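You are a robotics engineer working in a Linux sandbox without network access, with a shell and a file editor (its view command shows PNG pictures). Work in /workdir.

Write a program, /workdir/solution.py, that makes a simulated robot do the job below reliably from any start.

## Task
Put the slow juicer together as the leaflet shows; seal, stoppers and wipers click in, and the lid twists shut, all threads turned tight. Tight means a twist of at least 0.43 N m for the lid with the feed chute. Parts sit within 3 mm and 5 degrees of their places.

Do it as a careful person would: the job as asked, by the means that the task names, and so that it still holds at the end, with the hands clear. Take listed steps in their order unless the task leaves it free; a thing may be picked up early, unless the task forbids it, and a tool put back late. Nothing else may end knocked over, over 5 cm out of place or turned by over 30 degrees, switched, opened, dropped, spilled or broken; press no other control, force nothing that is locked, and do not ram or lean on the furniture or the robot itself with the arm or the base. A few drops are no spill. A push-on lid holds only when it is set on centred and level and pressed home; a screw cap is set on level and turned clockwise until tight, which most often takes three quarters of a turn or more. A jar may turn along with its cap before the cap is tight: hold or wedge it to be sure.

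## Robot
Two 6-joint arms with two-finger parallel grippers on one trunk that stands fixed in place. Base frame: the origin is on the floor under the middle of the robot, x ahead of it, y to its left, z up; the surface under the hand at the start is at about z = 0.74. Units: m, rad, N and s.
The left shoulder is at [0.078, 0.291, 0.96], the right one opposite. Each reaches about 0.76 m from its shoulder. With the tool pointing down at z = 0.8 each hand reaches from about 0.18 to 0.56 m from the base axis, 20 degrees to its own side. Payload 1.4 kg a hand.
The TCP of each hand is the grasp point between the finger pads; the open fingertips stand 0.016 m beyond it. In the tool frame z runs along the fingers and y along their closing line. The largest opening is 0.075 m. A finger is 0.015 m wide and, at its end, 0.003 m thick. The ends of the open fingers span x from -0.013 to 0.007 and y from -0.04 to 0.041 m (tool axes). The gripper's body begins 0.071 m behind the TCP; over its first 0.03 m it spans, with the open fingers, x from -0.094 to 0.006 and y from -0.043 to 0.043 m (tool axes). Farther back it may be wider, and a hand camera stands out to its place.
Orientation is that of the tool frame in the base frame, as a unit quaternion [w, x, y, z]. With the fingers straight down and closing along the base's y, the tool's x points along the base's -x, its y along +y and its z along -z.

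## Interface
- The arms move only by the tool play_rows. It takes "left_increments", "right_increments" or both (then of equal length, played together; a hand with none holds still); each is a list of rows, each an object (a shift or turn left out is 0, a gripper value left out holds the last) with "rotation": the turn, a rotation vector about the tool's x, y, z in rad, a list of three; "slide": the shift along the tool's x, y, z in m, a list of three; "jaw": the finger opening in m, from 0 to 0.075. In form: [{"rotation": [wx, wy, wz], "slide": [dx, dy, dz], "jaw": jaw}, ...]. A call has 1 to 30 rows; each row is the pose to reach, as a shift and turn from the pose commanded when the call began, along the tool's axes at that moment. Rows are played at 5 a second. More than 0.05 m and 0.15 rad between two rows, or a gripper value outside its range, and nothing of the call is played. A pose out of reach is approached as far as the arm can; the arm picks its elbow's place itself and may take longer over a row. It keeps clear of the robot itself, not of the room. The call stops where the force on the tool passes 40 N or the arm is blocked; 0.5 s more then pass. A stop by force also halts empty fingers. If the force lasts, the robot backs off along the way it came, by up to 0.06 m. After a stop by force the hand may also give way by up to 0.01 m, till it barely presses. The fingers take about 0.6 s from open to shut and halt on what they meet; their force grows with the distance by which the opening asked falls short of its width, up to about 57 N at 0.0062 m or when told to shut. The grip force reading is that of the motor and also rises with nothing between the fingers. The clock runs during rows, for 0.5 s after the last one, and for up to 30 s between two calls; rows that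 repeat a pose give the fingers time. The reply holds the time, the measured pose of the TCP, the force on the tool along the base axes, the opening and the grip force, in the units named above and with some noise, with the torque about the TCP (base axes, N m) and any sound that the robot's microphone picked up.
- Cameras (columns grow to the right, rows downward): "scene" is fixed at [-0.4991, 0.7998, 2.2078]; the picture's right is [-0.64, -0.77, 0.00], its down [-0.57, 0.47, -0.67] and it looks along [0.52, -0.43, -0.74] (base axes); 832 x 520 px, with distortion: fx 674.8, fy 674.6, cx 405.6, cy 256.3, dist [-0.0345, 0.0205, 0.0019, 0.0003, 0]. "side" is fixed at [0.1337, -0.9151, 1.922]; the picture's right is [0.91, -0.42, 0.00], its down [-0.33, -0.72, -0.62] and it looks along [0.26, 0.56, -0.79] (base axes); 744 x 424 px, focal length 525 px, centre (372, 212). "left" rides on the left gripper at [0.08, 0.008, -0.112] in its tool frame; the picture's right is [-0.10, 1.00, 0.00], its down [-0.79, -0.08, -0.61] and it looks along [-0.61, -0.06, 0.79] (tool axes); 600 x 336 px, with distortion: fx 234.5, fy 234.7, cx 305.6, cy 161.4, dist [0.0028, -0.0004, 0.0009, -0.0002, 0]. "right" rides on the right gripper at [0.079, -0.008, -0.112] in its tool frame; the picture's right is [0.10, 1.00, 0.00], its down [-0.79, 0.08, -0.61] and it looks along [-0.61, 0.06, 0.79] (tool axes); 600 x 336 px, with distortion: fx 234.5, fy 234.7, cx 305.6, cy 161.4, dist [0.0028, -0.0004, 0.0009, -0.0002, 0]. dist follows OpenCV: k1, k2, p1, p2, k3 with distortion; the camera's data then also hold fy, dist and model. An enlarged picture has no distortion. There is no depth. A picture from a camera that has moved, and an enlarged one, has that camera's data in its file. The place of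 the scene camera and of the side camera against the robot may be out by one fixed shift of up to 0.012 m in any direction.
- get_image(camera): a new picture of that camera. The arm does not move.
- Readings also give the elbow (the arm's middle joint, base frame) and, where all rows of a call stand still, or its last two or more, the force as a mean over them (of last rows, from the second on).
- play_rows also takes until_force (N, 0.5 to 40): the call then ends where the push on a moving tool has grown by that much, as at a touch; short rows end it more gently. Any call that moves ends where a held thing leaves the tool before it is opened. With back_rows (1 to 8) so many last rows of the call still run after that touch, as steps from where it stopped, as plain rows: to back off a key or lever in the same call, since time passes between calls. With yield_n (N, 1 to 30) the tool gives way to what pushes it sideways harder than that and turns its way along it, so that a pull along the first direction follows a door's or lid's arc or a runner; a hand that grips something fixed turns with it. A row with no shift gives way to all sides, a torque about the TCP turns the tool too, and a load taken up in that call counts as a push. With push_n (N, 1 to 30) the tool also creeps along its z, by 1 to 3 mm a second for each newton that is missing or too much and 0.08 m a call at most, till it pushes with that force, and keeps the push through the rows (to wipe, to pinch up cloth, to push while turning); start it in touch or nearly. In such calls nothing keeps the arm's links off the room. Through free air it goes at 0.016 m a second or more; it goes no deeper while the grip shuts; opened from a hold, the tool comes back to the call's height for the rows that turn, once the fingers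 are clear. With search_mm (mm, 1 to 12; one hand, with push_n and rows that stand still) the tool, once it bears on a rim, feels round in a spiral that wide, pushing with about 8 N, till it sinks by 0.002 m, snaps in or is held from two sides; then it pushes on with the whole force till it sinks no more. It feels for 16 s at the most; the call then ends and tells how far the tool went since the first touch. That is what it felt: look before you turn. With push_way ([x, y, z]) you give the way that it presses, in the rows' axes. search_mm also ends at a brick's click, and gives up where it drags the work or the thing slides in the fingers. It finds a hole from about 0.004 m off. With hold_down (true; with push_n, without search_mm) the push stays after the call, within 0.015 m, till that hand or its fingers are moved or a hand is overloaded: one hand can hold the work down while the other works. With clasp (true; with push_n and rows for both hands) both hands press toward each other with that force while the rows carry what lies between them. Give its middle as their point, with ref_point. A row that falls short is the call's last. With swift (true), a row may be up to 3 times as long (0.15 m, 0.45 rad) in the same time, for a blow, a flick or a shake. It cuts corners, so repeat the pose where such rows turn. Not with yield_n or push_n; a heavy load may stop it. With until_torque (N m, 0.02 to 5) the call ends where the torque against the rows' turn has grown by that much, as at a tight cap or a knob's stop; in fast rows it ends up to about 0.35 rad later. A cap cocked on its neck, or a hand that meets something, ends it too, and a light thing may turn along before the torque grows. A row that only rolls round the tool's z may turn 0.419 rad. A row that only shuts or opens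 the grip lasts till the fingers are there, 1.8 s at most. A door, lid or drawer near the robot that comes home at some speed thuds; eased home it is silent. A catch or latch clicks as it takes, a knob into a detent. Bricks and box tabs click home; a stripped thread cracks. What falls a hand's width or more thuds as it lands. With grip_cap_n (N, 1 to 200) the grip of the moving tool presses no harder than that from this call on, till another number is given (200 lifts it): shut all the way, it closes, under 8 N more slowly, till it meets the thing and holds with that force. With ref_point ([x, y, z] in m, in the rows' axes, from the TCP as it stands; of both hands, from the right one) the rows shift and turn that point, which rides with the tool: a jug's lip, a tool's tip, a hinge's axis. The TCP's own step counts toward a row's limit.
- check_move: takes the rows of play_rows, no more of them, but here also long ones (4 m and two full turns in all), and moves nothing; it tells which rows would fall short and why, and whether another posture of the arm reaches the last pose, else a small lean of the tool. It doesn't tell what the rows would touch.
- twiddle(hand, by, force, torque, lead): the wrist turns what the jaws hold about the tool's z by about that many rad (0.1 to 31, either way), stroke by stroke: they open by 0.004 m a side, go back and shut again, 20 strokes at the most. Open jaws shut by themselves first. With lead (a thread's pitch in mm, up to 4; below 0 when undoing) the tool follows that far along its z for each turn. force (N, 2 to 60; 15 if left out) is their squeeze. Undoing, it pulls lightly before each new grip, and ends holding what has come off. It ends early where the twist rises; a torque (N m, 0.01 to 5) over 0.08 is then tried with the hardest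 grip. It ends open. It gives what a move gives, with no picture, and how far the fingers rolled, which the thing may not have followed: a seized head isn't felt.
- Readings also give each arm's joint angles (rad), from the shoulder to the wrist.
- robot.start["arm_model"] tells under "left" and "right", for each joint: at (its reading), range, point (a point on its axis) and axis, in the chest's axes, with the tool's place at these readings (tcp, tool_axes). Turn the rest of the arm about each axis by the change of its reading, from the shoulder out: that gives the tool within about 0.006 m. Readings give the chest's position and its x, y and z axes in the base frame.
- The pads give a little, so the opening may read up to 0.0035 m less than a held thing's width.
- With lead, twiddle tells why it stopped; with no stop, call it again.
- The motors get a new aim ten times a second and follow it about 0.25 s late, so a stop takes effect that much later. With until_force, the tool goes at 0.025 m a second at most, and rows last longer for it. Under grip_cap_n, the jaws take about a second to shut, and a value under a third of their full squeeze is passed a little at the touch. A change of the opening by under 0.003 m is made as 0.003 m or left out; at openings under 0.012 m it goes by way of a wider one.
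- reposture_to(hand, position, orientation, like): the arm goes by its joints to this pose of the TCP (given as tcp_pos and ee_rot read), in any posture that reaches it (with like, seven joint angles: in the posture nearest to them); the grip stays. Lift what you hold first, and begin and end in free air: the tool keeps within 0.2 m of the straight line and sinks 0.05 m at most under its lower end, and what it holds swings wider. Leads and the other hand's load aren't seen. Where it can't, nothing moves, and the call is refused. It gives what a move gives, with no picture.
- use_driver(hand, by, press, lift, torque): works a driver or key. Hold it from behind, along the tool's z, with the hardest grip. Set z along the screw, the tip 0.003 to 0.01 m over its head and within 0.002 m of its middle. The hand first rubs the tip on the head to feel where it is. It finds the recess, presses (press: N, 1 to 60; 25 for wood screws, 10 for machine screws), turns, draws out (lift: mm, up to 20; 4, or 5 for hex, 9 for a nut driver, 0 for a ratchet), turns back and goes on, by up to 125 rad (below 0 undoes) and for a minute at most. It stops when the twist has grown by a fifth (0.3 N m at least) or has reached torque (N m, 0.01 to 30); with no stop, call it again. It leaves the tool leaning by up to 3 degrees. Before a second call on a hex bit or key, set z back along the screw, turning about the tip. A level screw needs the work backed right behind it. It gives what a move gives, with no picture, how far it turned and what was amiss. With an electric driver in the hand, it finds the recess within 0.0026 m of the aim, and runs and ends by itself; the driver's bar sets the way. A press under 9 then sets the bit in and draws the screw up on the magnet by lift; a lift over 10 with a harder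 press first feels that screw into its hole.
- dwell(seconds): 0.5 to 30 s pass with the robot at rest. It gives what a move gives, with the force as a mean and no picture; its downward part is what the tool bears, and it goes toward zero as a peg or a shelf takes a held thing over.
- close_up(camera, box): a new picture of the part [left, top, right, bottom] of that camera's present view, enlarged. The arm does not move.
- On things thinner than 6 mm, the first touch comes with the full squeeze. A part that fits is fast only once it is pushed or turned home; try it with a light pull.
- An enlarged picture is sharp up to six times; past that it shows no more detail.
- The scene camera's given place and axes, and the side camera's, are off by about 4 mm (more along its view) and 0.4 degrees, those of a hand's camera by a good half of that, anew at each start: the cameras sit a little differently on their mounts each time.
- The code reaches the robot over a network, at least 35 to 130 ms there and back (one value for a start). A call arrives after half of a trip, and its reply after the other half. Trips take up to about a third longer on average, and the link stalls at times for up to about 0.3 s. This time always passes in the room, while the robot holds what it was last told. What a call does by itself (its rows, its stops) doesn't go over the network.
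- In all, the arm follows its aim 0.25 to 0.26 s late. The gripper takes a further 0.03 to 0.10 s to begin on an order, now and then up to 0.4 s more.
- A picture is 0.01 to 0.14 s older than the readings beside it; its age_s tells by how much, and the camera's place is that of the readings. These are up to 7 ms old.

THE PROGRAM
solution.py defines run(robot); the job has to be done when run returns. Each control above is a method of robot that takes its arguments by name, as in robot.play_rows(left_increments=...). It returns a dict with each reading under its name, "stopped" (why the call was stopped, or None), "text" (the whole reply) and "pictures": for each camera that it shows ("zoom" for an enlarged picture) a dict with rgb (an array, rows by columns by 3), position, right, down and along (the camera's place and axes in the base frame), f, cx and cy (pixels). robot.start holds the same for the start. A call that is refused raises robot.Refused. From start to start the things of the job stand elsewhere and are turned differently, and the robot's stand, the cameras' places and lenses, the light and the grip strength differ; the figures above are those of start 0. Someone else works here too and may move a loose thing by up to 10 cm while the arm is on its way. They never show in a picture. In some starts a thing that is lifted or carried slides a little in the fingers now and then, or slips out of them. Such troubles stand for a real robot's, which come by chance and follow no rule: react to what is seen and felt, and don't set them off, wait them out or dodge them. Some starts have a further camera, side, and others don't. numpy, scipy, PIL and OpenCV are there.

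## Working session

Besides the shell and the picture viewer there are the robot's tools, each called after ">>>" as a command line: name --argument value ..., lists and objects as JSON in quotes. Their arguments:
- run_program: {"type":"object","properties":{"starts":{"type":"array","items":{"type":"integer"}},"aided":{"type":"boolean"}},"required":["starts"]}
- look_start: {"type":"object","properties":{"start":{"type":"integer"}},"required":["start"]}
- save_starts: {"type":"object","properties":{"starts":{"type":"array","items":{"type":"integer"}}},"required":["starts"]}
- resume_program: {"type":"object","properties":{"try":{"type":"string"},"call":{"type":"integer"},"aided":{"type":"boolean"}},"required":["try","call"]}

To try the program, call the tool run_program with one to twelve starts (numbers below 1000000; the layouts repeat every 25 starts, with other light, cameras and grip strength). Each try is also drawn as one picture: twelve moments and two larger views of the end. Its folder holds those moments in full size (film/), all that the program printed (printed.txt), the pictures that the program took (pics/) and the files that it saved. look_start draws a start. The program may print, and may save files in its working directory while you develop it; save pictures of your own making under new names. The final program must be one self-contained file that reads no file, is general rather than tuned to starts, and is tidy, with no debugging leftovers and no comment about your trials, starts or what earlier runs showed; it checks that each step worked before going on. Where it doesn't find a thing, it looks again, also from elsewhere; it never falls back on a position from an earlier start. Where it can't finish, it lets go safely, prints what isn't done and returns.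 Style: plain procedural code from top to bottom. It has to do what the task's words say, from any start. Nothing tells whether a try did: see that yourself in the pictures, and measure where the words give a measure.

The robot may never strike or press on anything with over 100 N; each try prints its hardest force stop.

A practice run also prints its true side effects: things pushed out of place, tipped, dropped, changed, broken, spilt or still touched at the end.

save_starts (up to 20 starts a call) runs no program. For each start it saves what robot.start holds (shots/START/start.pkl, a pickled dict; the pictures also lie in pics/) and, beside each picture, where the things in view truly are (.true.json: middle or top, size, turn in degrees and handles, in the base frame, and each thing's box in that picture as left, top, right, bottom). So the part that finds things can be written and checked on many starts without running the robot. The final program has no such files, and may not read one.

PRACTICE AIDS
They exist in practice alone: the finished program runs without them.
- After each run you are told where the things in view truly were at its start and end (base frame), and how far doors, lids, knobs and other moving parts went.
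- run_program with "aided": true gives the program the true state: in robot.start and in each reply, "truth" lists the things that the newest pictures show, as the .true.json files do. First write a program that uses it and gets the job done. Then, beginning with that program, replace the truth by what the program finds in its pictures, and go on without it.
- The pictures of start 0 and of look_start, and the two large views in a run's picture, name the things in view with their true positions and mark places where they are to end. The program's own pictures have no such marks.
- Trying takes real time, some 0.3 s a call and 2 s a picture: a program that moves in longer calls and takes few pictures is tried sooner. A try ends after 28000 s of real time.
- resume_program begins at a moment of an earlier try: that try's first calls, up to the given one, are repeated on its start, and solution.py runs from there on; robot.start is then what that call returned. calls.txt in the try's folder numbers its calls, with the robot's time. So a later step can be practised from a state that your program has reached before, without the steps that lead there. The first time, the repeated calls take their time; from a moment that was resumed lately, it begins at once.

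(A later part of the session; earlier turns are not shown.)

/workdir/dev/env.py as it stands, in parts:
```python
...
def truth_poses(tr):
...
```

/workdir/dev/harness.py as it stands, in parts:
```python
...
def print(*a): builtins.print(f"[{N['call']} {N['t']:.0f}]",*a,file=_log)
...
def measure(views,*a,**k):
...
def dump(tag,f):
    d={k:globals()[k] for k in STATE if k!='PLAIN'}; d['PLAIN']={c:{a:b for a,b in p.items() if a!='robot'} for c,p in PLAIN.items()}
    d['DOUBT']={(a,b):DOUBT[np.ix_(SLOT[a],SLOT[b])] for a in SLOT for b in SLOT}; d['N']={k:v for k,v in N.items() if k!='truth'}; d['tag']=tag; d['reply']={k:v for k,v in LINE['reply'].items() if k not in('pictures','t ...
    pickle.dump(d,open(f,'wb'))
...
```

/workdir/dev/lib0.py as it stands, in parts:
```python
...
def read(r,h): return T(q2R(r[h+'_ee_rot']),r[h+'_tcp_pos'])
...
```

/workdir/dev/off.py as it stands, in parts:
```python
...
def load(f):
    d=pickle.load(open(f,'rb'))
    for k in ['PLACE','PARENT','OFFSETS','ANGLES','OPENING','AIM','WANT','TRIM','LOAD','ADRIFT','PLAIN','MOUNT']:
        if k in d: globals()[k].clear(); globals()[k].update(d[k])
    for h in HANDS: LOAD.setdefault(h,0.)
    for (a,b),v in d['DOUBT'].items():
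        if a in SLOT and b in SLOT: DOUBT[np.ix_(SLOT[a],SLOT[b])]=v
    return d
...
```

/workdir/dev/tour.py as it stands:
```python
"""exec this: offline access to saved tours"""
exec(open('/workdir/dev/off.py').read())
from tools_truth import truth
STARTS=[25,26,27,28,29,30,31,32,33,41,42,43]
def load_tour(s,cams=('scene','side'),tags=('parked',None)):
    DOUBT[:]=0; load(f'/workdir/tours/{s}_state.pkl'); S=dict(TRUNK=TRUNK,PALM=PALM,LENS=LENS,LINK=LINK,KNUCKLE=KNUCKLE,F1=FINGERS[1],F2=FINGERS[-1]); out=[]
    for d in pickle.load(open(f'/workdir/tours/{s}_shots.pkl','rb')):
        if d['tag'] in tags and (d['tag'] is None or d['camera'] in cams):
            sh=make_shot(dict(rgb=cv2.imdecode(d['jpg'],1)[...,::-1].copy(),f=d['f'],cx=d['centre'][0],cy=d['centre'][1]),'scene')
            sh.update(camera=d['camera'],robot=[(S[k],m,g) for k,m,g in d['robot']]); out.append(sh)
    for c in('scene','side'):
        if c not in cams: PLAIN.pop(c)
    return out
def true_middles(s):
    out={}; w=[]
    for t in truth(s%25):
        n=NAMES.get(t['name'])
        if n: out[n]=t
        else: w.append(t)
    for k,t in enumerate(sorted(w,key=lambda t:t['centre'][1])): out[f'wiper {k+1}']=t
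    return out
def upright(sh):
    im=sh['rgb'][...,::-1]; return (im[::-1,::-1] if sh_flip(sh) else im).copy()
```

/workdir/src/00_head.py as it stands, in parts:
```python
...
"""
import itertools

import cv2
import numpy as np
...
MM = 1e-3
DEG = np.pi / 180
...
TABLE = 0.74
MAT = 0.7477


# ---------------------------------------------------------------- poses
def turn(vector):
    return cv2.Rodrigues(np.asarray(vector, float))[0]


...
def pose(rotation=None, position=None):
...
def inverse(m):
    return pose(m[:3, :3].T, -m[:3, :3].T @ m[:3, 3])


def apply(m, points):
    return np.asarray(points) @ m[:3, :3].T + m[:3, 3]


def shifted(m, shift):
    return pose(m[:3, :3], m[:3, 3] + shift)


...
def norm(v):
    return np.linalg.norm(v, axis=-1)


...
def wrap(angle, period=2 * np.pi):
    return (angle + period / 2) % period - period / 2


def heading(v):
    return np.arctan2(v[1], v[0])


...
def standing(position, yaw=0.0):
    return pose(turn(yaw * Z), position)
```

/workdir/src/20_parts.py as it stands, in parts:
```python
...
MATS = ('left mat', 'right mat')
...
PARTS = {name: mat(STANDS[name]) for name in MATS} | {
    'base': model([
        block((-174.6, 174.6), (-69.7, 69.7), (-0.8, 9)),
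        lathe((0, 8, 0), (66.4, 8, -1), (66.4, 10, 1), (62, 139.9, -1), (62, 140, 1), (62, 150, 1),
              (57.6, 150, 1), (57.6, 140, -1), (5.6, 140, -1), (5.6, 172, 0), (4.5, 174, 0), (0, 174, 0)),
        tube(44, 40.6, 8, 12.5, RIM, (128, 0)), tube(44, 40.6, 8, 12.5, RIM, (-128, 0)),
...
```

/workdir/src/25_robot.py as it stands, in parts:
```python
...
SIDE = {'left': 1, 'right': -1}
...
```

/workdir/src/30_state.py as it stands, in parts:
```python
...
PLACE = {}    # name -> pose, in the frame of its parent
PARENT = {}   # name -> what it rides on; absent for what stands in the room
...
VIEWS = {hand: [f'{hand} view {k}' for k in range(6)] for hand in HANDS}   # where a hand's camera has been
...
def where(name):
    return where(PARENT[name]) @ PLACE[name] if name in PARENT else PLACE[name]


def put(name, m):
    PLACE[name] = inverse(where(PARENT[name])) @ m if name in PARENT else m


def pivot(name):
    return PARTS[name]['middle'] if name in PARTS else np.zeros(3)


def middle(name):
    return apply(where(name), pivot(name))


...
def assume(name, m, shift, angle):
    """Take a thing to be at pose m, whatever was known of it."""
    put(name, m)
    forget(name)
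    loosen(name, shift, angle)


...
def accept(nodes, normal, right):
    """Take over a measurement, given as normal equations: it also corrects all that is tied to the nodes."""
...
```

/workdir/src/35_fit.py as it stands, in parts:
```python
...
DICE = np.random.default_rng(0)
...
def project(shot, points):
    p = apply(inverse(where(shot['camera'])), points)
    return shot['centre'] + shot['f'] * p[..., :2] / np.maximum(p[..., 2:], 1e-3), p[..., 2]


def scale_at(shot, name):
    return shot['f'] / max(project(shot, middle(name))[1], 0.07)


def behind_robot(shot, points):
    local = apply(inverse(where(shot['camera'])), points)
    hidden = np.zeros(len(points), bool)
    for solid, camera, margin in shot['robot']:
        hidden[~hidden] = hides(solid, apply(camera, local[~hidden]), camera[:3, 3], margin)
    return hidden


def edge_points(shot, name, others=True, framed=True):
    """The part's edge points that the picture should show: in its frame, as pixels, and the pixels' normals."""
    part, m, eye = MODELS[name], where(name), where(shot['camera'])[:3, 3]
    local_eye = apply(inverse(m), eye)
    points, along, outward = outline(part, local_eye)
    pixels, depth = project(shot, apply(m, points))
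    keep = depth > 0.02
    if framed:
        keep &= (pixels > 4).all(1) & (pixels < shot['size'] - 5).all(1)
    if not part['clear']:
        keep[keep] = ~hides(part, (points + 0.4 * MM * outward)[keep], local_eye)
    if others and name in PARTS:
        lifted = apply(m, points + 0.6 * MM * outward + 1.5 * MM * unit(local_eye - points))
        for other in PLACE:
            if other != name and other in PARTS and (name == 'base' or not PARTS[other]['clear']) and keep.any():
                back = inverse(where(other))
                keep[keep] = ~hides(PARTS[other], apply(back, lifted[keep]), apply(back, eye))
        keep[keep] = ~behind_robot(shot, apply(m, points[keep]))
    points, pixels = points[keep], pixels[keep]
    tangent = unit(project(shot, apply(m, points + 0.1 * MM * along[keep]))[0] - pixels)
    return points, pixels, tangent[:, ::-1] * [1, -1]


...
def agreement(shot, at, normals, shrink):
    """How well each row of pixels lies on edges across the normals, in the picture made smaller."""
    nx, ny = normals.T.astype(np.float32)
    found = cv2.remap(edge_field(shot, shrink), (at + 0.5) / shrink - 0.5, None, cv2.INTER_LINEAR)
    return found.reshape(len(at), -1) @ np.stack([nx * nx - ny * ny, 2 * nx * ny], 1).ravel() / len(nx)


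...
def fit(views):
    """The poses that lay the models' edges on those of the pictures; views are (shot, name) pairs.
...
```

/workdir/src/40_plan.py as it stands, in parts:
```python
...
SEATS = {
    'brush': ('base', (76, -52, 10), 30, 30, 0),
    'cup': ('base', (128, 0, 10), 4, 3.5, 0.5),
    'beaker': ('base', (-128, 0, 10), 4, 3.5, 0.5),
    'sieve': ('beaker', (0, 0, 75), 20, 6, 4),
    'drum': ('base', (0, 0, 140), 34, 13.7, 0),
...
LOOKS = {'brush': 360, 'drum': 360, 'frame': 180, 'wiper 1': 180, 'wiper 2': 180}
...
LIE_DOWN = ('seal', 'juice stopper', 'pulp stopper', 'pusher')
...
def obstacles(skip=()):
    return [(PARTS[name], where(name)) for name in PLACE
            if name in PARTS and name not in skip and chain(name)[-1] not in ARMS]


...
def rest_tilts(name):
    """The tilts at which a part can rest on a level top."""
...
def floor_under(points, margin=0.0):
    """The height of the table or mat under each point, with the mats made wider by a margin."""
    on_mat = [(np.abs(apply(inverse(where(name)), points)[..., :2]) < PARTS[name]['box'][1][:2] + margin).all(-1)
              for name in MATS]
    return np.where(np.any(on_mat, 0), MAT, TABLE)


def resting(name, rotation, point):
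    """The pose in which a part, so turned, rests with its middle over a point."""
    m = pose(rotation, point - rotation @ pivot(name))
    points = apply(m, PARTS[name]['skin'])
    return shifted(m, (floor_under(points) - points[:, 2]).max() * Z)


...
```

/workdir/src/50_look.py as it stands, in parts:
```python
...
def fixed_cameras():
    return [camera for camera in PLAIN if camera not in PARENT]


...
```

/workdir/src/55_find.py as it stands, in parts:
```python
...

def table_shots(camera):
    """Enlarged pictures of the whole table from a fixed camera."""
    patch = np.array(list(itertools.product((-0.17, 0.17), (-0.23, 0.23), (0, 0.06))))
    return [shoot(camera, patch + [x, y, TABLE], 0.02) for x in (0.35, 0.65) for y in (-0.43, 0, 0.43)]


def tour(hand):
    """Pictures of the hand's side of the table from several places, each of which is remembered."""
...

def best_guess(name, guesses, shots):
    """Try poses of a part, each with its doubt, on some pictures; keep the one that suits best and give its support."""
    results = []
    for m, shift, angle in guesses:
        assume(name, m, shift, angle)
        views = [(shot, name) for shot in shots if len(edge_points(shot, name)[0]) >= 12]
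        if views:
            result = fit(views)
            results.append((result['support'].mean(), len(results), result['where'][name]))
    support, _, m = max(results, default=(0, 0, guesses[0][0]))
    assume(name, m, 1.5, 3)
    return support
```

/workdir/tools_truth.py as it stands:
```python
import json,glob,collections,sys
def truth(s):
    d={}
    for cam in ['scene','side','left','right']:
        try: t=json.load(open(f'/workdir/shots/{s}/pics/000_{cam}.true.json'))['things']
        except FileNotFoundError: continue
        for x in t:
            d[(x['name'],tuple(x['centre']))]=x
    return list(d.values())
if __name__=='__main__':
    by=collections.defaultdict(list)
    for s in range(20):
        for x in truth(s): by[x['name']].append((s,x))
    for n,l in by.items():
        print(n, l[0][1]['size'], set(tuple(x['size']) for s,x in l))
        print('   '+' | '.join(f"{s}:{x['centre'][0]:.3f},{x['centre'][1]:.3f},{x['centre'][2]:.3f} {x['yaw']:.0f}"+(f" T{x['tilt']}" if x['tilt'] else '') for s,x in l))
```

View /workdir/v/a.png

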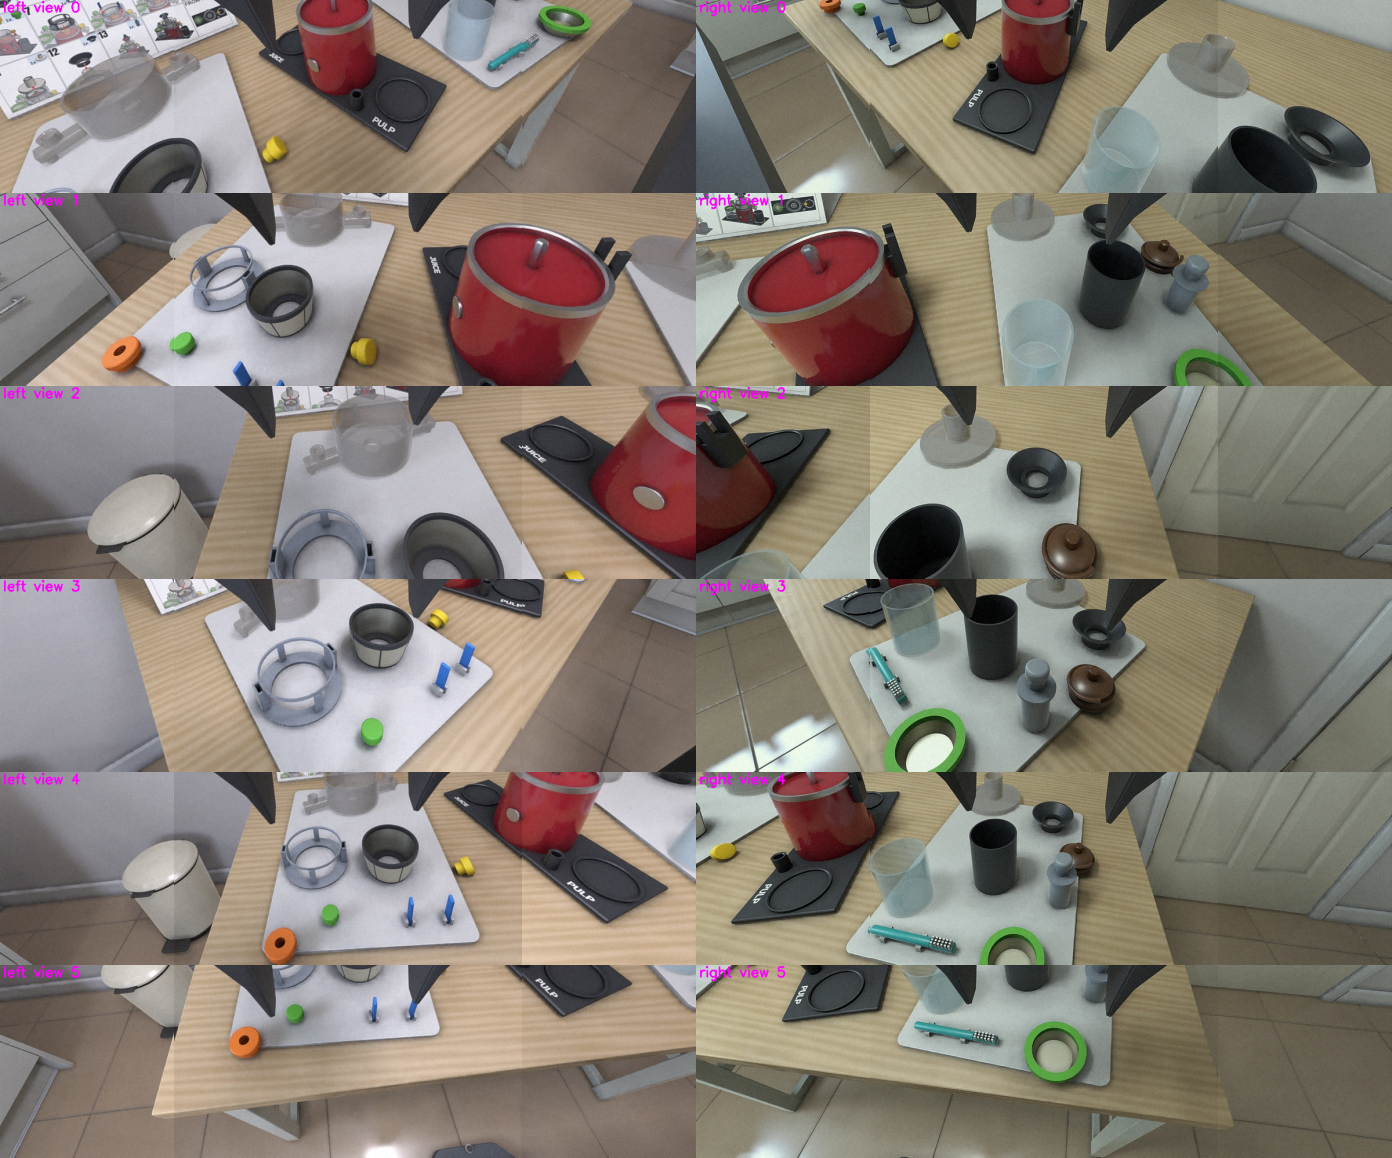

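```bash
cd /workdir && cat > dev/tour_ref.py <<'E'
"""truth-initialised registration of the tours -> tours/{s}_ref.pkl (poses), colour samples"""
exec(open('/workdir/dev/tour.py').read())
for s in map(int,sys.argv[1:]):
    t0=time.time(); shots=load_tour(s); tr=truth(s%25); T=truth_poses(tr); TM=true_middles(s)
    w=TM['wiper 1']; b=TM['brush']
    assume('base',T['base'],(1.5,1.5,0.5),(0.2,0.2,1))
    for n,t,a,o in(('left mat',w,90,(167,116)),('right mat',b,0,(171,-68))): assume(n,standing([*t['centre'][:2],TABLE],(t['yaw']+a)*DEG)@pose(None,[o[0]*MM,o[1]*MM,0]),(4,4,0.5),(0.1,0.1,1))
    for n,m in T.items():
        if n!='base' and not any(t['tilt']>30 for t in tr if NAMES.get(t['name'])==n): assume(n,m,2,5 if any(t['tilt'] for t in tr if NAMES.get(t['name'])==n) else 1)
    groups={}
    for sh in shots: groups.setdefault(sh['camera'],[]).append(sh)
    txt=[]
    for c,g in groups.items():
        r=measure([(sh,'base') for sh in g]); txt.append(r['base'] or 0)
    for c,g in groups.items(): measure([(sh,n) for n in PARTS if n in PLACE and n!='base' for sh in g])
    print(s,np.array(txt),round(time.time()-t0),flush=True)
    pickle.dump(dict(PLACE),open(f'/workdir/tours/{s}_ref.pkl','wb'))
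E
python3 dev/tour_ref.py 25 26 27 28 29 30 > /tmp/r1.txt 2>&1 & python3 dev/tour_ref.py 31 32 33 41 42 43 > /tmp/r2.txt 2>&1; wait; cat /tmp/r1.txt /tmp/r2.txt | tail -20
cat > /tmp/a.py <<'E'
exec(open('/workdir/dev/tour.py').read())
C={}
for s in STARTS:
    shots=load_tour(s); PLACE.update(pickle.load(open(f'tours/{s}_ref.pkl','rb')))
    for sh in shots:
        im=cv2.blur(sh['rgb'],(3,3)).astype(float)+5; lv=np.percentile(im.sum(2),75)
        for n in [n for n in PARTS if n in PLACE]+['wood']:
            if n=='wood': p=DICE.uniform([0.25,-0.12,TABLE],[0.8,0.1,TABLE],(30,3))
            else:
                p=PARTS[n]['skin']
                if n=='base': p=p[(p[:,2]>0.03)&(p[:,2]<0.13)&(norm(p[:,:2])<0.067)]
                if n=='sieve': p=p[(p[:,2]>0.025)]
                p=apply(where(n),p[DICE.choice(len(p),30)])
            px,d=project(sh,p); ok=(d>0.05)&(px>2).all(1)&(px<sh['size']-3).all(1)
            if ok.mean()<0.7 or behind_robot(sh,p[ok]).mean()>0.1: continue
            c=im[px[ok,1].astype(int),px[ok,0].astype(int)]; t=c.sum(1)
            C.setdefault(n,[]).append(np.median(np.c_[(c[:,0]-c[:,1])/t*100,(c[:,0]+c[:,1]-2*c[:,2])/2/t*100,np.log(t/lv)*100],0))
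for n,c in C.items(): c=np.array(c); print(f'{n:14}',len(c),*[np.percentile(c[:,k],[5,25,50,75,95]).round().astype(int) for k in range(3)])
E
python3 /tmp/a.py
```

```text
25 [0.81 0.65 0.48 0.56 0.58 0.57 0.59 0.63 0.55 0.71 0.61 0.61 0.58 0.45] 10
26 [0.65 0.81 0.65 0.67 0.59 0.7  0.53 0.65 0.61 0.62 0.57 0.76 0.58 0.62] 9
27 [0.78 0.74 0.61 0.6  0.57 0.79 0.63 0.63 0.62 0.67 0.9  0.65 0.54 0.71] 11
28 [0.87 0.69 0.58 0.72 0.59 0.65 0.61 0.75 0.58 0.57 0.59 0.62 0.58 0.64] 10
29 [0.72 0.56 0.81 0.82 0.   0.75 0.58 0.66 0.7  0.66 0.61 0.63 0.59 0.62] 9
30 [0.88 0.62 0.77 0.6  0.54 0.52 0.49 0.6  0.51 0.53 0.88 0.61 0.52 0.48] 11
31 [0.68 0.66 0.56 0.56 0.54 0.55 0.53 0.58 0.59 0.64 0.61 0.71 0.55 0.77] 15
32 [0.75 0.64 0.6  0.7  0.84 0.61 0.56 0.58 0.58 0.54 0.57 0.56 0.59 0.61] 10
33 [0.68 0.61 0.6  0.66 0.59 0.63 0.63 0.85 0.56 0.54 0.61 0.54 0.66 0.61] 10
41 [0.69 0.66 0.66 0.68 0.6  0.67 0.58 0.81 0.62 0.56 0.66 0.61 0.6  0.79] 10
42 [0.57 0.62 0.52 0.62 0.58 0.62 0.53 0.59 0.58 0.67 0.54 0.63 0.57 0.78] 11
43 [0.67 0.72 0.56 0.6  0.86 0.56 0.56 0.64 0.57 0.63 0.59 0.55 0.55 0.84] 12
right mat      79 [-2  0  0  1  2] [-2  0  1  2  4] [-25 -10  -4   6  14]
cup            127 [-2 -1  0  1  1] [-3 -1  1  2  3] [-140 -121 -111  -99  -88]
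beaker         163 [-3 -3 -2  0  0] [-4 -2 -1  1  3] [-26 -16  -9  -1  11]
sieve          98 [-22 -21 -19 -17 -11] [11 16 18 19 20] [-55 -41 -34 -27 -20]
auger          115 [-1  9 10 12 14] [-4 10 12 13 16] [-155 -100  -92  -83  -70]
funnel         116 [-2 -1  0  1  3] [-3 -2  0  2  5] [-128 -117 -109  -99  -88]
pusher         63 [-3 -2 -1  0  1] [-5 -2 -1  0  1] [-64 -50 -37 -29 -16]
left mat       83 [-1  0  0  1  2] [-2  0  1  1  3] [-21  -5   1  10  18]
base           127 [22 27 31 35 41] [13 15 17 18 20] [-105  -92  -80  -70  -57]
drum           131 [0 0 1 2 5] [-1  1  2  4  6] [-47 -37 -29 -24 -13]
wiper 1        117 [-12  -9  -7  -5  -2] [-24 -20 -14 -10  -6] [-74 -61 -51 -39 -23]
wiper 2        122 [-12 -10  -7  -4  -2] [-25 -20 -13  -8  -3] [-81 -64 -53 -41 -28]
strainer       149 [-1  0  0  1  3] [-2  1  2  3  5] [-107  -91  -84  -71  -51]
wood           85 [3 4 5 6 7] [ 7  8  9 10 13] [-86 -60 -29 -12  -5]
seal           63 [15 19 21 24 26] [19 22 24 27 29] [-66 -48 -33 -17  -7]
juice stopper  133 [-22 -20 -19 -17 -14] [12 15 17 19 21] [-92 -67 -47 -34 -26]
frame          110 [-3 -2 -1  0  2] [-5 -3 -2  0  1] [-57 -41 -30 -23 -14]
pulp stopper   98 [1 3 4 6 9] [18 24 26 29 32] [-63 -31 -15  -5   5]
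```

```bash
cd /workdir && python3 - <<'E'
p='src/55_find.py'; s=open(p).read()
s=s[:s.index('def best_guess')]+'''def likeness(shot, name):
    """How much each pixel of the picture, at a third of its size, has the colour of a part."""
    if name not in shot['fields']:
        rgb = cv2.resize(shot['rgb'], None, fx=1 / 3, fy=1 / 3, interpolation=cv2.INTER_AREA).astype(np.float32) + 5
        (red, green, blue), total = rgb.transpose(2, 0, 1), rgb.sum(2)
        tint = 100 * np.dstack([(red - green) / total, ((red + green) / 2 - blue) / total,
                                np.log(total / np.percentile(total, 75))])
        vivid = norm(TINTS[name][:2])
        miss = (tint - TINTS[name]) / [3 + 0.25 * vivid, 3 + 0.25 * vivid, 22 + vivid]
        shot['fields'][name] = np.exp(-0.5 * norm(miss) ** 2).astype(np.float32)
    return shot['fields'][name]


def project_moved(shot, points, shifts):
    """The pixels of some points under each of many shifts."""
    camera = where(shot['camera'])
    p = apply(inverse(camera), points).astype(np.float32) + (shifts @ camera[:3, :3]).astype(np.float32)[:, None]
    return p[..., :2] * (np.float32(shot['f']) / np.maximum(p[..., 2:], 1e-3)) + shot['centre'].astype(np.float32)


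def tinted(shot, name, shifts):
    """For each shift of a part, the shares of its coloured surface that have their colour, and that are in the picture."""
    at = project_moved(shot, apply(where(name), PAINTED[name]), shifts)
    inside = (np.abs(at - shot['size'] / 2) < shot['size'] / 2).all(-1)
    return cv2.remap(likeness(shot, name), (at - 1) / 3, None, cv2.INTER_LINEAR).mean(1), inside.mean(1)


def best_shots(name, shots, count):
    """The pictures that show most of a part, one for each camera."""
    points, offers = apply(where(name), PAINTED[name]), {}
    for shot in shots:
        pixels, depth = project(shot, points)
        inside = (depth > 0.05) & (np.abs(pixels - shot['size'] / 2) < shot['size'] / 2).all(1)
        if inside.mean() > 0.3:
            worth = (~behind_robot(shot, points[inside])).sum() / len(points) * min(scale_at(shot, name), 1500) ** 0.25
            if worth > max(offers.get(shot['camera'], [1.5])[0], 1.5):
                offers[shot['camera']] = worth, shot
    return [shot for _, shot in sorted(offers.values(), key=lambda offer: -offer[0])[:count]]


def vacant(name, points):
    """Which of the points on the table have room for a part, as far as the other parts go."""
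    if name in MATS:
        return points[:, 1] * SIDE[name.split()[0]] > 0
    above = points * [1, 1, 0] + (MAT + 5 * MM) * Z
    room = np.ones(len(points), bool)
    for part, m in obstacles([name, *MATS]):
        centre, half = apply(m, part['middle']), np.sort(part['box'][1])[1]
        room &= (norm((above - centre)[:, :2]) > 0.9 * half) | (centre[2] > MAT + 0.1)
    return room


def likely_spots(name, rotation, shots):
    """The free places on the table at which the pictures most have the part's colour."""
    assume(name, resting(name, rotation, TABLE * Z), 0, 0)
    found, inside = np.sum([tinted(shot, name, TABLE_CELLS) for shot in shots], 0)
    scores = found / (inside + 1.5) * vacant(name, TABLE_CELLS)
    spots, least = [], 0.5 * scores.max()
    while scores.max() > least and len(spots) < (2 if PARTS[name]['radius'] > 0.15 else 10):
        spots.append(TABLE_CELLS[np.argmax(scores)])
        scores[np.abs(TABLE_CELLS - spots[-1]).max(1) < 0.04] = 0
    return spots


def sweep(name, rotations, spot, shots):
    """Move a part over the table round a spot, turned each way: the best score and pose of each turn."""
    step = np.clip(PARTS[name]['radius'] / 16, 3 * MM, 7 * MM)
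    side = np.arange(-0.03 - 2 * step, 0.03 + 2.5 * step, step)
    shifts = np.array([(x, y, 0) for x in side for y in side])
    shifts[:, 2] = (floor_under(spot + shifts) - floor_under(spot)) * (name in SEATS)
    free = vacant(name, spot + shifts)
    put(name, resting(name, rotations[0], spot))
    shots, results = best_shots(name, shots, 6), []
    for rotation in rotations if shots else ():
        put(name, resting(name, rotation, spot))
        edges, colour, weight = np.zeros((3, len(shifts)))
        for shot in shots:
            points, _, normals = edge_points(shot, name, others=False, framed=False)
            pick = np.linspace(0, len(points) - 1, 80).astype(int)
            at = project_moved(shot, apply(where(name), points[pick]), shifts)
            scores = agreement(shot, at, normals[pick], max(1, round(0.7 * step * scale_at(shot, name))))
            edges += (scores + cv2.dilate(scores.reshape(len(side), -1), None).ravel()) / 2
            colour, weight = np.add((colour, weight), tinted(shot, name, shifts))
        scores = edges / (weight + 1) * (0.25 + colour / (weight + 0.3)) * free
        results.append((scores.max(), resting(name, rotation, spot + shifts[np.argmax(scores)])))
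    return results


def slant_doubt(name, m):
    """How far, in degrees, a part at pose m may lean because its foot is on a mat's edge."""
    points = apply(m, PARTS[name]['skin'])
    foot = points[points[:, 2] < points[:, 2].min() + 3 * MM]
    on_edge = name in SEATS and np.ptp([floor_under(foot, margin) for margin in (-8 * MM, 8 * MM)]) > 0
    return 0.7 + on_edge * 0.6 * np.arctan2(MAT - TABLE, norm(np.ptp(foot, axis=0)) / 1.4) / DEG


def locate(name, shots):
    """Seek a part all over the table. Tells whether it was found."""
    best = 0.0, None
    PARENT.pop(name, None)
    for rank, rotations in enumerate(rests(name)):
        spots = likely_spots(name, rotations[0], shots)
        if len(rotations) > 4:
            spots = sorted(spots, key=lambda spot: -max(
                [score for score, _ in sweep(name, rotations[::len(rotations) // 4], spot, shots)], default=0))[:2]
        guesses = sorted((result for spot in spots for result in sweep(name, rotations, spot, shots)), key=lambda r: -r[0])
        for score, m in guesses[:4]:
            if score > 0.7 * guesses[0][0]:
                slant = slant_doubt(name, m) + 3 * (m[2, 2] < 0.9)
                guess = m, (5, 5, 3) if name in SEATS else (15, 15, 8), (slant, slant, 6)
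                assume(name, *guess)
                result = fit([(shot, name) for shot in best_shots(name, shots, 8)])
                support = np.average(result['support'], weights=result['count'] + 1) * (1 - 0.1 * (rank > 0))
                print('   guess', name, rank, round(score, 3), round(support, 2), middle(name), result['support'])
                best = max(best, (support, guess, result), key=lambda offer: offer[0])
        if best[0] > 0.55:
            break
    print('located', name, round(best[0], 2))
    if best[0] < 0.25:
        del PLACE[name]
        return False
    assume(name, *best[1])
    accept(*best[2]['equations'])
    return True
'''
s=s.replace('''

def table_shots''','''
TABLE_CELLS = np.array([(x, y, 0) for x in np.arange(0.17, 0.88, 0.012) for y in np.arange(-0.72, 0.73, 0.012)])
# name -> red less green and yellow less blue, in percent of the brightness, and the brightness against a mat's
TINTS = {name: np.array(tint) for names, tint in (
    (MATS, (0, 1, 0)), (['base'], (31, 17, -80)), (['brush'], (-20, -11, -35)), (['cup', 'funnel'], (0, 0, -110)),
    (['beaker'], (-2, -1, -9)), (['sieve', 'juice stopper'], (-19, 17, -40)), (['drum', 'lid'], (1, 2, -29)),
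    (['seal'], (21, 24, -33)), (['pulp stopper'], (4, 26, -15)), (['frame', 'pusher'], (-1, -2, -35)),
    (['wiper 1', 'wiper 2'], (-7, -14, -52)), (['strainer'], (0, 2, -84)), (['auger'], (10, 12, -92))) for name in names}


def painted(name):
    """Some points on the part of a thing's surface that has its colour."""
    points = PARTS[name]['skin']
    low, high = {'base': (0.03, 0.13), 'sieve': (0.022, 1)}.get(name, (-1, 1))
    return DICE.permutation(points[(points[:, 2] > low) & (points[:, 2] < high)])[:30]


PAINTED = {name: painted(name) for name in PARTS}


def rests(name):
    """The ways in which a part can rest on the table, the usual one first: for each, its turns about the upright."""
    if name in MATS:
        return [[turn(angle * DEG * Z) for angle in (0, -4, 4, -8, 8, -12, 12, -16, 16)]]
    if name == 'base':
        return [[turn(angle * DEG * Z) for angle in range(0, 360, 6)]]
    if name == 'brush':
        tilts = [turn(90 * DEG * Y) @ turn(roll * DEG * Z) for roll in (180, 90, -90, 0)]
    else:
        tilts = [turn(tilt * Y) for tilt in ((0, np.pi / 2) if 'wiper' in name else rest_tilts(name))]
    return [[turn(angle * DEG * Z) @ tilt for angle in range(0, LOOKS.get(name, 1) if abs(tilt[2, 2]) > 0.99 else 360, 15)]
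            for tilt in tilts]


def table_shots''',1)
s+='''

ORDER_OF_SEARCH = ('sieve', 'cup', 'strainer', 'funnel', 'auger', 'seal', 'juice stopper', 'pulp stopper',
                   'wiper 1', 'wiper 2', 'brush', 'frame', 'pusher', 'beaker', 'drum', 'lid')


def find_all(shots):
    if 'base' not in PLACE:
        locate('base', [shot for shot in shots if shot['camera'] in (*fixed_cameras(), VIEWS['left'][0])])
    for camera in dict.fromkeys(shot['camera'] for shot in shots):
        measure([(shot, 'base') for shot in shots if shot['camera'] == camera])
    for name in MATS + ORDER_OF_SEARCH:
        if name not in PLACE:
            locate(name, shots)
'''
open(p,'w').write(s)
p='src/40_plan.py'; s=open(p).read()
s=s.replace('''              for name in MATS]
    return np.where(np.any(on_mat, 0), MAT, TABLE)''','''              for name in MATS if name in PLACE]
    return np.where(np.any([points[..., 0] < -np.inf] + on_mat, 0), MAT, TABLE)''')
s=s.replace('''    return shifted(m, (floor_under(points) - points[:, 2]).max() * Z)''','''    return shifted(m, ((floor_under(points) if name in SEATS else TABLE) - points[:, 2]).max() * Z)''')
open(p,'w').write(s)
E
cat > dev/t_find.py <<'E'
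exec(open('/workdir/dev/tour.py').read())
import builtins
V=os.environ.get('V'); CAMS=tuple(os.environ.get('CAMS','scene,side').split(','))
LOG=[]
def print(*a):
    LOG.append(a)
    if V and any(v in str(a) for v in V.split(',')): builtins.print(*a)
for s in map(int,sys.argv[1:]):
    shots=load_tour(s,CAMS); t0=time.time(); LOG.clear(); find_all(shots); TM=true_middles(s); sup={a[1]:a[2] for a in LOG if a[0]=='located'}
    T=truth_poses(truth(s%25)); names=[n for n in TM if n in PLACE and 'wiper' not in n]
    tm=lambda n:apply(T[n],pivot(n)) if TM[n]['tilt']<30 and 'wiper' not in n else np.array(TM[n]['centre'])
    A=np.array([middle(n) for n in names]); B=np.array([tm(n) for n in names]); w=np.ones(len(A))
    for _ in range(5):
        ca,cb=np.average(A,0,w),np.average(B,0,w); R=Rotation.align_vectors(B-cb,A-ca,w)[0].as_matrix(); e=norm((A-ca)@R.T+cb-B); w=1/(1+(e/0.004)**2)
    out=[]
    for n in PARTS:
        if n not in PLACE: out.append(f'{n}:MISSING({sup.get(n)})'); continue
        if n not in TM:
            if sup[n]<0.4: out.append(f'{n}:s{sup[n]}')
            continue
        p=(middle(n)-ca)@R.T+cb; e=min(norm(p-tm(k)) for k in TM if k[:5]==n[:5] and (k==n or 'wiper' in n))/MM
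        tilt=np.degrees(np.arccos((R@where(n)[:3,2])[2])); et=abs(tilt-(90 if n=='brush' else TM[n]['tilt']))
        ey=abs(wrap(heading(where(n)[:3,2*(n=='brush')])-heading(T[n][:3,2*(n=='brush')]),LOOKS.get(n,360)*DEG))/DEG if n in LOOKS or n=='base' else 0
        if e>4 or et>4 or ey>6 or sup[n]<0.4: out.append(f'{n}:s{sup[n]} e{e:.0f} t{tilt:.0f}/{TM[n]["tilt"]} y{ey:.0f}')
    builtins.print(s,f'{time.time()-t0:.0f}s',((cb-ca)/MM).round(),' | '.join(out),flush=True)
    pickle.dump(dict(PLACE),open(f'/workdir/tours/{s}_found.pkl','wb'))
E
cat > tf.sh <<'E'
#!/bin/sh
cd /workdir; a=""; b=""; i=0; for s in "$@"; do if [ $((i%2)) = 0 ]; then a="$a $s"; else b="$b $s"; fi; i=$((i+1)); done
python3 dev/t_find.py $a > /tmp/m1.txt 2>&1 & python3 dev/t_find.py $b > /tmp/m2.txt 2>&1; wait; cat /tmp/m1.txt /tmp/m2.txt | tail -${N:-30} | cut -c1-400
E
chmod +x tf.sh; ./tf.sh 43 30
```

```text
43 71s [-1. -5.  4.] right mat:s0.38 | beaker:s0.32 e2 t180/0 y0 | drum:s0.33 e1 t0/0 y0 | wiper 1:s0.31 e220 t90/0 y82 | pusher:MISSING(0.14)
30 79s [-1. -3. -0.] brush:s0.63 e6 t90/90 y0 | cup:s0.55 e4 t180/0 y0 | beaker:s0.35 e2 t0/0 y0 | drum:s0.35 e3 t0/0 y1 | auger:s0.48 e5 t3/0 y0 | funnel:MISSING(0.2) | pusher:MISSING(0.22)
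```

```bash
cd /workdir && V="pusher,wiper 1,funnel,cup,beaker" N=70 ./tf.sh 43 30 | cut -c1-130 | grep -v "guess cup 1\|guess beaker 1"
```

```text
   guess wiper 1 0 0.1 0.24 [ 0.44 -0.42  0.77] [0.37 0.31 0.33 0.13 0.08 0.21]
   guess wiper 1 0 0.099 0.29 [ 0.44 -0.43  0.77] [0.24 0.39 0.35 0.19 0.27 0.26]
   guess wiper 1 1 0.1 0.22 [0.55 0.48 0.75] [0.31 0.22 0.22 0.33 0.28 0.14]
   guess wiper 1 1 0.096 0.22 [0.55 0.48 0.75] [0.29 0.23 0.22 0.3  0.27 0.19]
   guess wiper 1 1 0.093 0.31 [0.55 0.44 0.75] [0.32 0.48 0.31 0.36 0.27 0.3 ]
   guess wiper 1 1 0.093 0.29 [0.55 0.44 0.75] [0.32 0.45 0.24 0.35 0.25 0.29]
located wiper 1 0.31
   guess pusher 0 0.071 0.12 [0.64 0.35 0.8 ] [0.16 0.1  0.09 0.1  0.08 0.09 0.24 0.21]
   guess pusher 0 0.062 0.12 [0.65 0.35 0.8 ] [0.16 0.1  0.09 0.1  0.08 0.09 0.24 0.2 ]
   guess pusher 0 0.061 0.1 [0.68 0.41 0.8 ] [0.14 0.1  0.13 0.07 0.06 0.12 0.05]
   guess pusher 0 0.058 0.09 [0.66 0.41 0.8 ] [0.08 0.08 0.08 0.09 0.08 0.1  0.01 0.18]
   guess pusher 1 0.092 0.14 [0.67 0.44 0.77] [0.16 0.13 0.12 0.24 0.12 0.2  0.14 0.22]
   guess pusher 1 0.09 0.12 [0.66 0.43 0.77] [0.18 0.15 0.11 0.14 0.13 0.08 0.11 0.14]
   guess pusher 1 0.084 0.1 [0.67 0.38 0.77] [0.09 0.09 0.15 0.14 0.1  0.09 0.12 0.16]
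   guess pusher 1 0.084 0.11 [0.66 0.42 0.77] [0.2  0.13 0.11 0.05 0.12 0.15 0.08 0.16]
   guess pusher 2 0.078 0.08 [0.63 0.39 0.8 ] [0.08 0.06 0.12 0.07 0.07 0.14 0.08 0.14]
   guess pusher 2 0.076 0.1 [0.64 0.35 0.8 ] [0.21 0.1  0.11 0.05 0.1  0.09 0.11 0.14]
   guess pusher 2 0.057 0.11 [0.65 0.34 0.8 ] [0.14 0.11 0.12 0.15 0.1  0.1  0.11 0.15]
located pusher 0.14
   guess beaker 0 0.085 0.13 [0.67 0.35 0.8 ] [0.15 0.09 0.13 0.17 0.1  0.12 0.18 0.17]
   guess beaker 0 0.079 0.13 [0.66 0.36 0.8 ] [0.16 0.16 0.09 0.12 0.1  0.11 0.19 0.19]
   guess beaker 0 0.062 0.13 [0.62 0.44 0.8 ] [0.19 0.07 0.08 0.16 0.12 0.16 0.07 0.28]
   guess beaker 2 0.21 0.32 [ 0.42 -0.18  0.79] [0.36 0.34 0.42 0.4  0.3  0.19 0.44 0.35]
located beaker 0.32
43 71s [-1. -5.  4.] right mat:s0.38 | beaker:s0.32 e2 t180/0 y0 | drum:s0.33 e1 t0/0 y0 | wiper 1:s0.31 e220 t90/0 y82 | pusher:M
   guess cup 0 0.273 0.48 [ 0.58 -0.35  0.8 ] [0.58 0.19 0.55 0.47 0.42 0.6  0.45 0.66]
   guess cup 2 0.266 0.55 [ 0.58 -0.35  0.8 ] [0.77 0.27 0.63 0.62 0.55 0.8  0.42 0.8 ]
located cup 0.55
   guess funnel 0 0.17 0.2 [ 0.7  -0.43  0.77] [0.4  0.21 0.17 0.18 0.19 0.08 0.18 0.  ]
   guess funnel 1 0.089 0.14 [0.47 0.11 0.77] [0.15 0.17 0.15 0.13 0.14 0.17 0.14 0.2 ]
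   guess funnel 1 0.079 0.13 [0.47 0.11 0.77] [0.15 0.17 0.14 0.11 0.14 0.18 0.16 0.17]
   guess funnel 1 0.078 0.14 [ 0.71 -0.45  0.78] [0.18 0.16 0.13 0.18 0.15 0.15 0.18]
   guess funnel 1 0.077 0.17 [ 0.68 -0.44  0.78] [0.29 0.29 0.13 0.13 0.18 0.15 0.17 0.  ]
   guess funnel 2 0.125 0.12 [0.46 0.08 0.76] [0.18 0.07 0.21 0.19 0.08 0.07 0.13 0.14]
   guess funnel 2 0.118 0.13 [0.46 0.06 0.76] [0.16 0.14 0.1  0.2  0.05 0.3  0.1  0.08]
   guess funnel 2 0.117 0.18 [0.48 0.06 0.76] [0.12 0.16 0.12 0.27 0.32 0.16 0.17 0.32]
   guess funnel 2 0.114 0.12 [0.46 0.07 0.76] [0.14 0.13 0.14 0.22 0.11 0.12 0.16 0.05]
located funnel 0.2
   guess wiper 1 0 0.167 0.61 [0.41 0.26 0.77] [0.67 0.68 0.67 0.63 0.71 0.24 0.65 0.83]
   guess wiper 1 0 0.165 0.63 [0.41 0.31 0.77] [0.56 0.71 0.84 0.77 0.75 0.69 0.12]
   guess wiper 1 0 0.163 0.63 [0.41 0.32 0.77] [0.57 0.71 0.83 0.77 0.75 0.69 0.12]
   guess wiper 1 0 0.161 0.64 [0.41 0.31 0.77] [0.57 0.71 0.83 0.77 0.75 0.69 0.12]
located wiper 1 0.64
   guess pusher 0 0.061 0.22 [ 0.74 -0.2   0.8 ] [0.26 0.2  0.24 0.1  0.23 0.24 0.38 0.25]
   guess pusher 0 0.058 0.09 [ 0.55 -0.23  0.8 ] [0.1  0.08 0.09 0.06 0.1  0.12 0.13 0.06]
   guess pusher 0 0.048 0.11 [0.69 0.45 0.8 ] [0.08 0.1  0.08 0.16 0.07 0.18 0.21]
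   guess pusher 1 0.09 0.18 [0.7  0.48 0.77] [0.27 0.25 0.15 0.32 0.25 0.08 0.13 0.14]
   guess pusher 1 0.072 0.18 [0.7  0.48 0.77] [0.17 0.21 0.17 0.33 0.3  0.11 0.18 0.19]
   guess pusher 1 0.071 0.16 [0.7  0.46 0.77] [0.22 0.11 0.18 0.18 0.2  0.17 0.22 0.2 ]
   guess pusher 1 0.068 0.15 [0.67 0.41 0.77] [0.16 0.16 0.18 0.17 0.19 0.16 0.15 0.13]
   guess pusher 2 0.064 0.08 [ 0.53 -0.25  0.8 ] [0.2  0.04 0.05 0.11 0.12 0.08 0.05 0.04]
   guess pusher 2 0.064 0.11 [ 0.54 -0.2   0.8 ] [0.16 0.07 0.06 0.11 0.29 0.15 0.05 0.05]
   guess pusher 2 0.057 0.08 [ 0.68 -0.2   0.8 ] [0.18 0.06 0.09 0.05 0.16 0.04 0.08 0.05]
   guess pusher 2 0.049 0.15 [ 0.38 -0.54  0.79] [0.14 0.09 0.12 0.25 0.24]
located pusher 0.22
   guess beaker 0 0.299 0.35 [ 0.54 -0.22  0.8 ] [0.39 0.37 0.13 0.34 0.41 0.37 0.38 0.48]
   guess beaker 0 0.284 0.35 [ 0.54 -0.21  0.8 ] [0.4  0.39 0.11 0.36 0.41 0.38 0.37 0.44]
   guess beaker 2 0.293 0.28 [ 0.54 -0.22  0.8 ] [0.3  0.34 0.14 0.31 0.37 0.34 0.3  0.4 ]
located beaker 0.35
30 80s [-1. -3. -0.] brush:s0.63 e6 t90/90 y0 | cup:s0.55 e4 t180/0 y0 | beaker:s0.35 e2 t0/0 y0 | drum:s0.35 e3 t0/0 y1 | auger:s
```

```bash
cd /workdir && python3 - <<'E'
p='src/55_find.py'; s=open(p).read()
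a=s.index('def tinted('); b=s.index('def vacant(')
s=s[:a]+'''def tinted(shots, name, shifts):
    """For each shift of a part: how much of it has its colour in the pictures, and how many of them show it."""
    colour, weight = 0, 0
    for shot in shots:
        at = project_moved(shot, apply(where(name), PAINTED[name]), shifts)
        colour += cv2.remap(likeness(shot, name), (at - 1) / 3, None, cv2.INTER_LINEAR).mean(1)
        weight += (np.abs(at - shot['size'] / 2) < shot['size'] / 2).all(-1).mean(1)
    return colour / (weight + 0.3), weight


def best_shots(points, shots, count):
    """The pictures that show some points best, one at most from each place."""
    offers = {}
    for shot in shots:
        pixels, depth = project(shot, points)
        inside = (depth > 0.05) & (np.abs(pixels - shot['size'] / 2) < shot['size'] / 2).all(1)
        if inside.mean() > 0.3:
            share = (~behind_robot(shot, points[inside])).sum() / len(points)
            worth = share * min(shot['f'] / depth[inside].mean(), 1500) ** 0.25
            if share > 0.3 and worth > offers.get(shot['camera'], [0])[0]:
                offers[shot['camera']] = worth, shot
    return [shot for _, shot in sorted(offers.values(), key=lambda offer: -offer[0])[:count]]


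def square(half, step):
    side = np.arange(-round(half / step), round(half / step) + 1) * step
    return np.array([(x, y, 0) for x in side for y in side])


def patches_of(shots):
    """The middles of squares that cover the table, each with the pictures that show it best."""
    spots = [np.array([x, y, TABLE]) for x in np.arange(0.22, 0.85, PATCH) for y in np.arange(-0.65, 0.7, PATCH)]
    patches = [(spot, best_shots(spot + 0.03 * Z + square(PATCH / 2, PATCH / 4), shots, 5)) for spot in spots]
    return [patch for patch in patches if patch[1]]


'''+s[b:]
a=s.index('def likely_spots('); b=s.index('def slant_doubt(')
s=s[:a]+'''def sweep(name, rotation, spot, half, shots):
    """Move a part, so turned, over a square of the table: the best score of its edges and colour, and its pose there."""
    step = np.clip(PARTS[name]['radius'] / 14, 3 * MM, 7 * MM)
    shifts = square(half, step)
    if name in SEATS:
        shifts[:, 2] = floor_under(spot + shifts) - floor_under(spot)
    put(name, resting(name, rotation, spot))
    edges = 0
    for shot in shots:
        points, _, normals = edge_points(shot, name, rough=True)
        at = project_moved(shot, apply(where(name), points), shifts)
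        scores = agreement(shot, at, normals, max(1, round(0.6 * step * scale_at(shot, name))))
        edges += (scores + cv2.dilate(scores.reshape(round(len(scores) ** 0.5), -1), None).ravel()) / 2
    colour, weight = tinted(shots, name, shifts)
    scores = edges / (weight + 1) * (0.25 + colour) * vacant(name, spot + shifts)
    return scores.max(), resting(name, rotation, spot + shifts[np.argmax(scores)])


def guesses_for(name, rotations, patches, shots):
    """The few poses among these turns that suit the pictures best: each with its score and the pictures that show it."""
    colours = []
    for spot, chosen in patches:
        put(name, resting(name, rotations[0], spot))
        shifts = square(PATCH / 2, 8 * MM)
        colours.append((tinted(chosen, name, shifts)[0] * vacant(name, spot + shifts)).max())
    rough = [max((sweep(name, rotation, spot, PATCH / 2, chosen) for rotation in rotations[::3 if len(rotations) > 9 else 1]), key=first)
             for (spot, chosen), colour in zip(patches, colours) if colour > 0.4 * max(colours)]
    guesses = []
    for score, m in sorted(rough, key=first, reverse=True)[:4]:
        chosen = best_shots(apply(m, PAINTED[name]), shots, 8)
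        if chosen and score > 0.6 * max(map(first, rough)):
            fine = [sweep(name, rotation, apply(m, pivot(name)), 0.015, chosen) for rotation in rotations]
            guesses.append((*max(fine, key=first), chosen))
    return sorted(guesses, key=first, reverse=True)


'''+s[b:]
a=s.index('def locate('); b=s.index('ORDER_OF_SEARCH = ')
s=s[:a]+'''def locate(name, patches, shots):
    """Seek a part all over the table. Tells whether it was found."""
    offers = [(0.0,)]
    PARENT.pop(name, None)
    for rank, rotations in enumerate(rests(name)):
        guesses = guesses_for(name, rotations, patches, shots)
        for score, m, chosen in [guess for guess in guesses * 3 if guess[0] > 0.8 * guesses[0][0]][:4]:
            slant = slant_doubt(name, m) + 3 * (m[2, 2] < 0.9)
            prior = m, (4, 4, 3) if name in SEATS else (12, 12, 8), (slant, slant, 6)
            assume(name, *prior)
            result = fit([(chosen[k], name) for k in DICE.permutation(len(chosen))])
            support = np.average(result['support'], weights=result['count'] + 1)
            print('   guess', name, rank, round(score, 3), round(support, 2), middle(name), result['support'])
            offers.append((support + score, prior, result))
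        if max(map(first, offers)) > (0.85 if name in LIE_DOWN else 0.5):
            break
    merit, *best = max(offers, key=first)
    print('located', name, round(merit, 2))
    if merit < 0.42:
        PLACE.pop(name, None)
        return False
    assume(name, *best[0])
    accept(*best[1]['equations'])
    return True


'''+s[b:]
s=s.replace('''        locate('base', [shot for shot in shots if shot['camera'] in (*fixed_cameras(), VIEWS['left'][0])])''','''        chosen = [shot for shot in shots if shot['camera'] in (*fixed_cameras(), VIEWS['left'][0])]
        locate('base', patches_of(chosen), chosen)''')
s=s.replace('''    for name in MATS + ORDER_OF_SEARCH:
        if name not in PLACE:
            locate(name, shots)''','''    patches = patches_of(shots)
    for name in MATS + ORDER_OF_SEARCH:
        if name not in PLACE:
            locate(name, patches, shots)''')
import re
s=re.sub(r"TABLE_CELLS = .*\n","PATCH = 0.1\n",s)
s=s.replace("(0, -4, 4, -8, 8, -12, 12, -16, 16)","range(-16, 17, 4)")
open(p,'w').write(s)
p='src/35_fit.py'; s=open(p).read()
s=s.replace('''def edge_points(shot, name, others=True, framed=True):
    """The part's edge points that the picture should show: in its frame, as pixels, and the pixels' normals."""''','''def edge_points(shot, name, rough=False):
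    """The part's edge points that the picture should show: in its frame, as pixels, and the pixels' normals.

    If rough, only some of them, whatever the picture's frame and other things cut off.
    """''')
s=s.replace('''    keep = depth > 0.02
    if framed:
        keep &= (pixels > 4).all(1) & (pixels < shot['size'] - 5).all(1)
''','''    keep = (depth > 0.02) & (pixels > 4).all(1) & (pixels < shot['size'] - 5).all(1)
    if rough:
        keep = np.arange(len(points)) % (len(points) // 90 + 1) == 0
''')
s=s.replace("    if others and name in PARTS:","    if name in PARTS and not rough:")
open(p,'w').write(s)
p='src/00_head.py'; s=open(p).read()
s=s.replace("import itertools\n","import itertools\nfrom operator import itemgetter\n").replace("MAT = 0.7477\n","MAT = 0.7477\nfirst = itemgetter(0)\n")
open(p,'w').write(s)
E
grep -n "first" src/*.py | grep -v 55_find | cut -c1-110; sed -i 's/sup\[n\]<0.4/sup[n]<0.6/g' dev/t_find.py; ./tf.sh 43 30 25 26
```

```text
src/00_head.py:19:first = itemgetter(0)
src/40_plan.py:267:    """The first move of the cheapest chain that brings a part to its seat, by way of any o
src/45_move.py:53:    for first in range(0, count, 24):
src/45_move.py:56:            way = [way[min(k, len(way) - 1)] for k in range(first, min(first + 24, count))]
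src/45_move.py:83:    """Joint angles from the first corner through the others, so close that the tool's steps
src/45_move.py:147:        first, last = (raised(hand, q, 0.2 * DICE.random()) for q in (start, end))
src/45_move.py:148:        detours.append([first, (first + last) / 2 + [0, -0.3, 0, 0.15, 0, 0] + size * DICE.
src/65_base.py:100:    for first in range(0, len(fine), 12):
src/65_base.py:101:        lead(fine[first:first + 12], BASE_LIFT, tremble=0.7)
src/65_base.py:102:        print('carry',heights(fine[first:first + 12][-1])/MM,[off_target(h,shifted(fine[fir
src/75_press.py:48:    first = len(HEARD)
src/75_press.py:52:        if ''.join(HEARD[first:]).count('snap') >= len(jobs):
43 67s [-2. -4.  0.] brush:s0.94 e3 t89/90 y180 | drum:s0.49 e2 t0/0 y0
25 59s [ 2. -2.  0.] brush:s1.0 e4 t90/90 y0 | frame:s0.58 e1 t0/0 y68 | wiper 1:s0.79 e1 t0/0 y7 | wiper 2:s0.79 e1 t1/0 y9
30 55s [-2. -1. -0.] brush:s0.94 e4 t89/90 y180 | drum:s0.53 e3 t0/0 y1 | frame:s0.73 e2 t0/0 y72
26 62s [-3.  2. -1.] brush:s0.98 e5 t91/90 y0 | funnel:s0.55 e2 t10/11 y0
```

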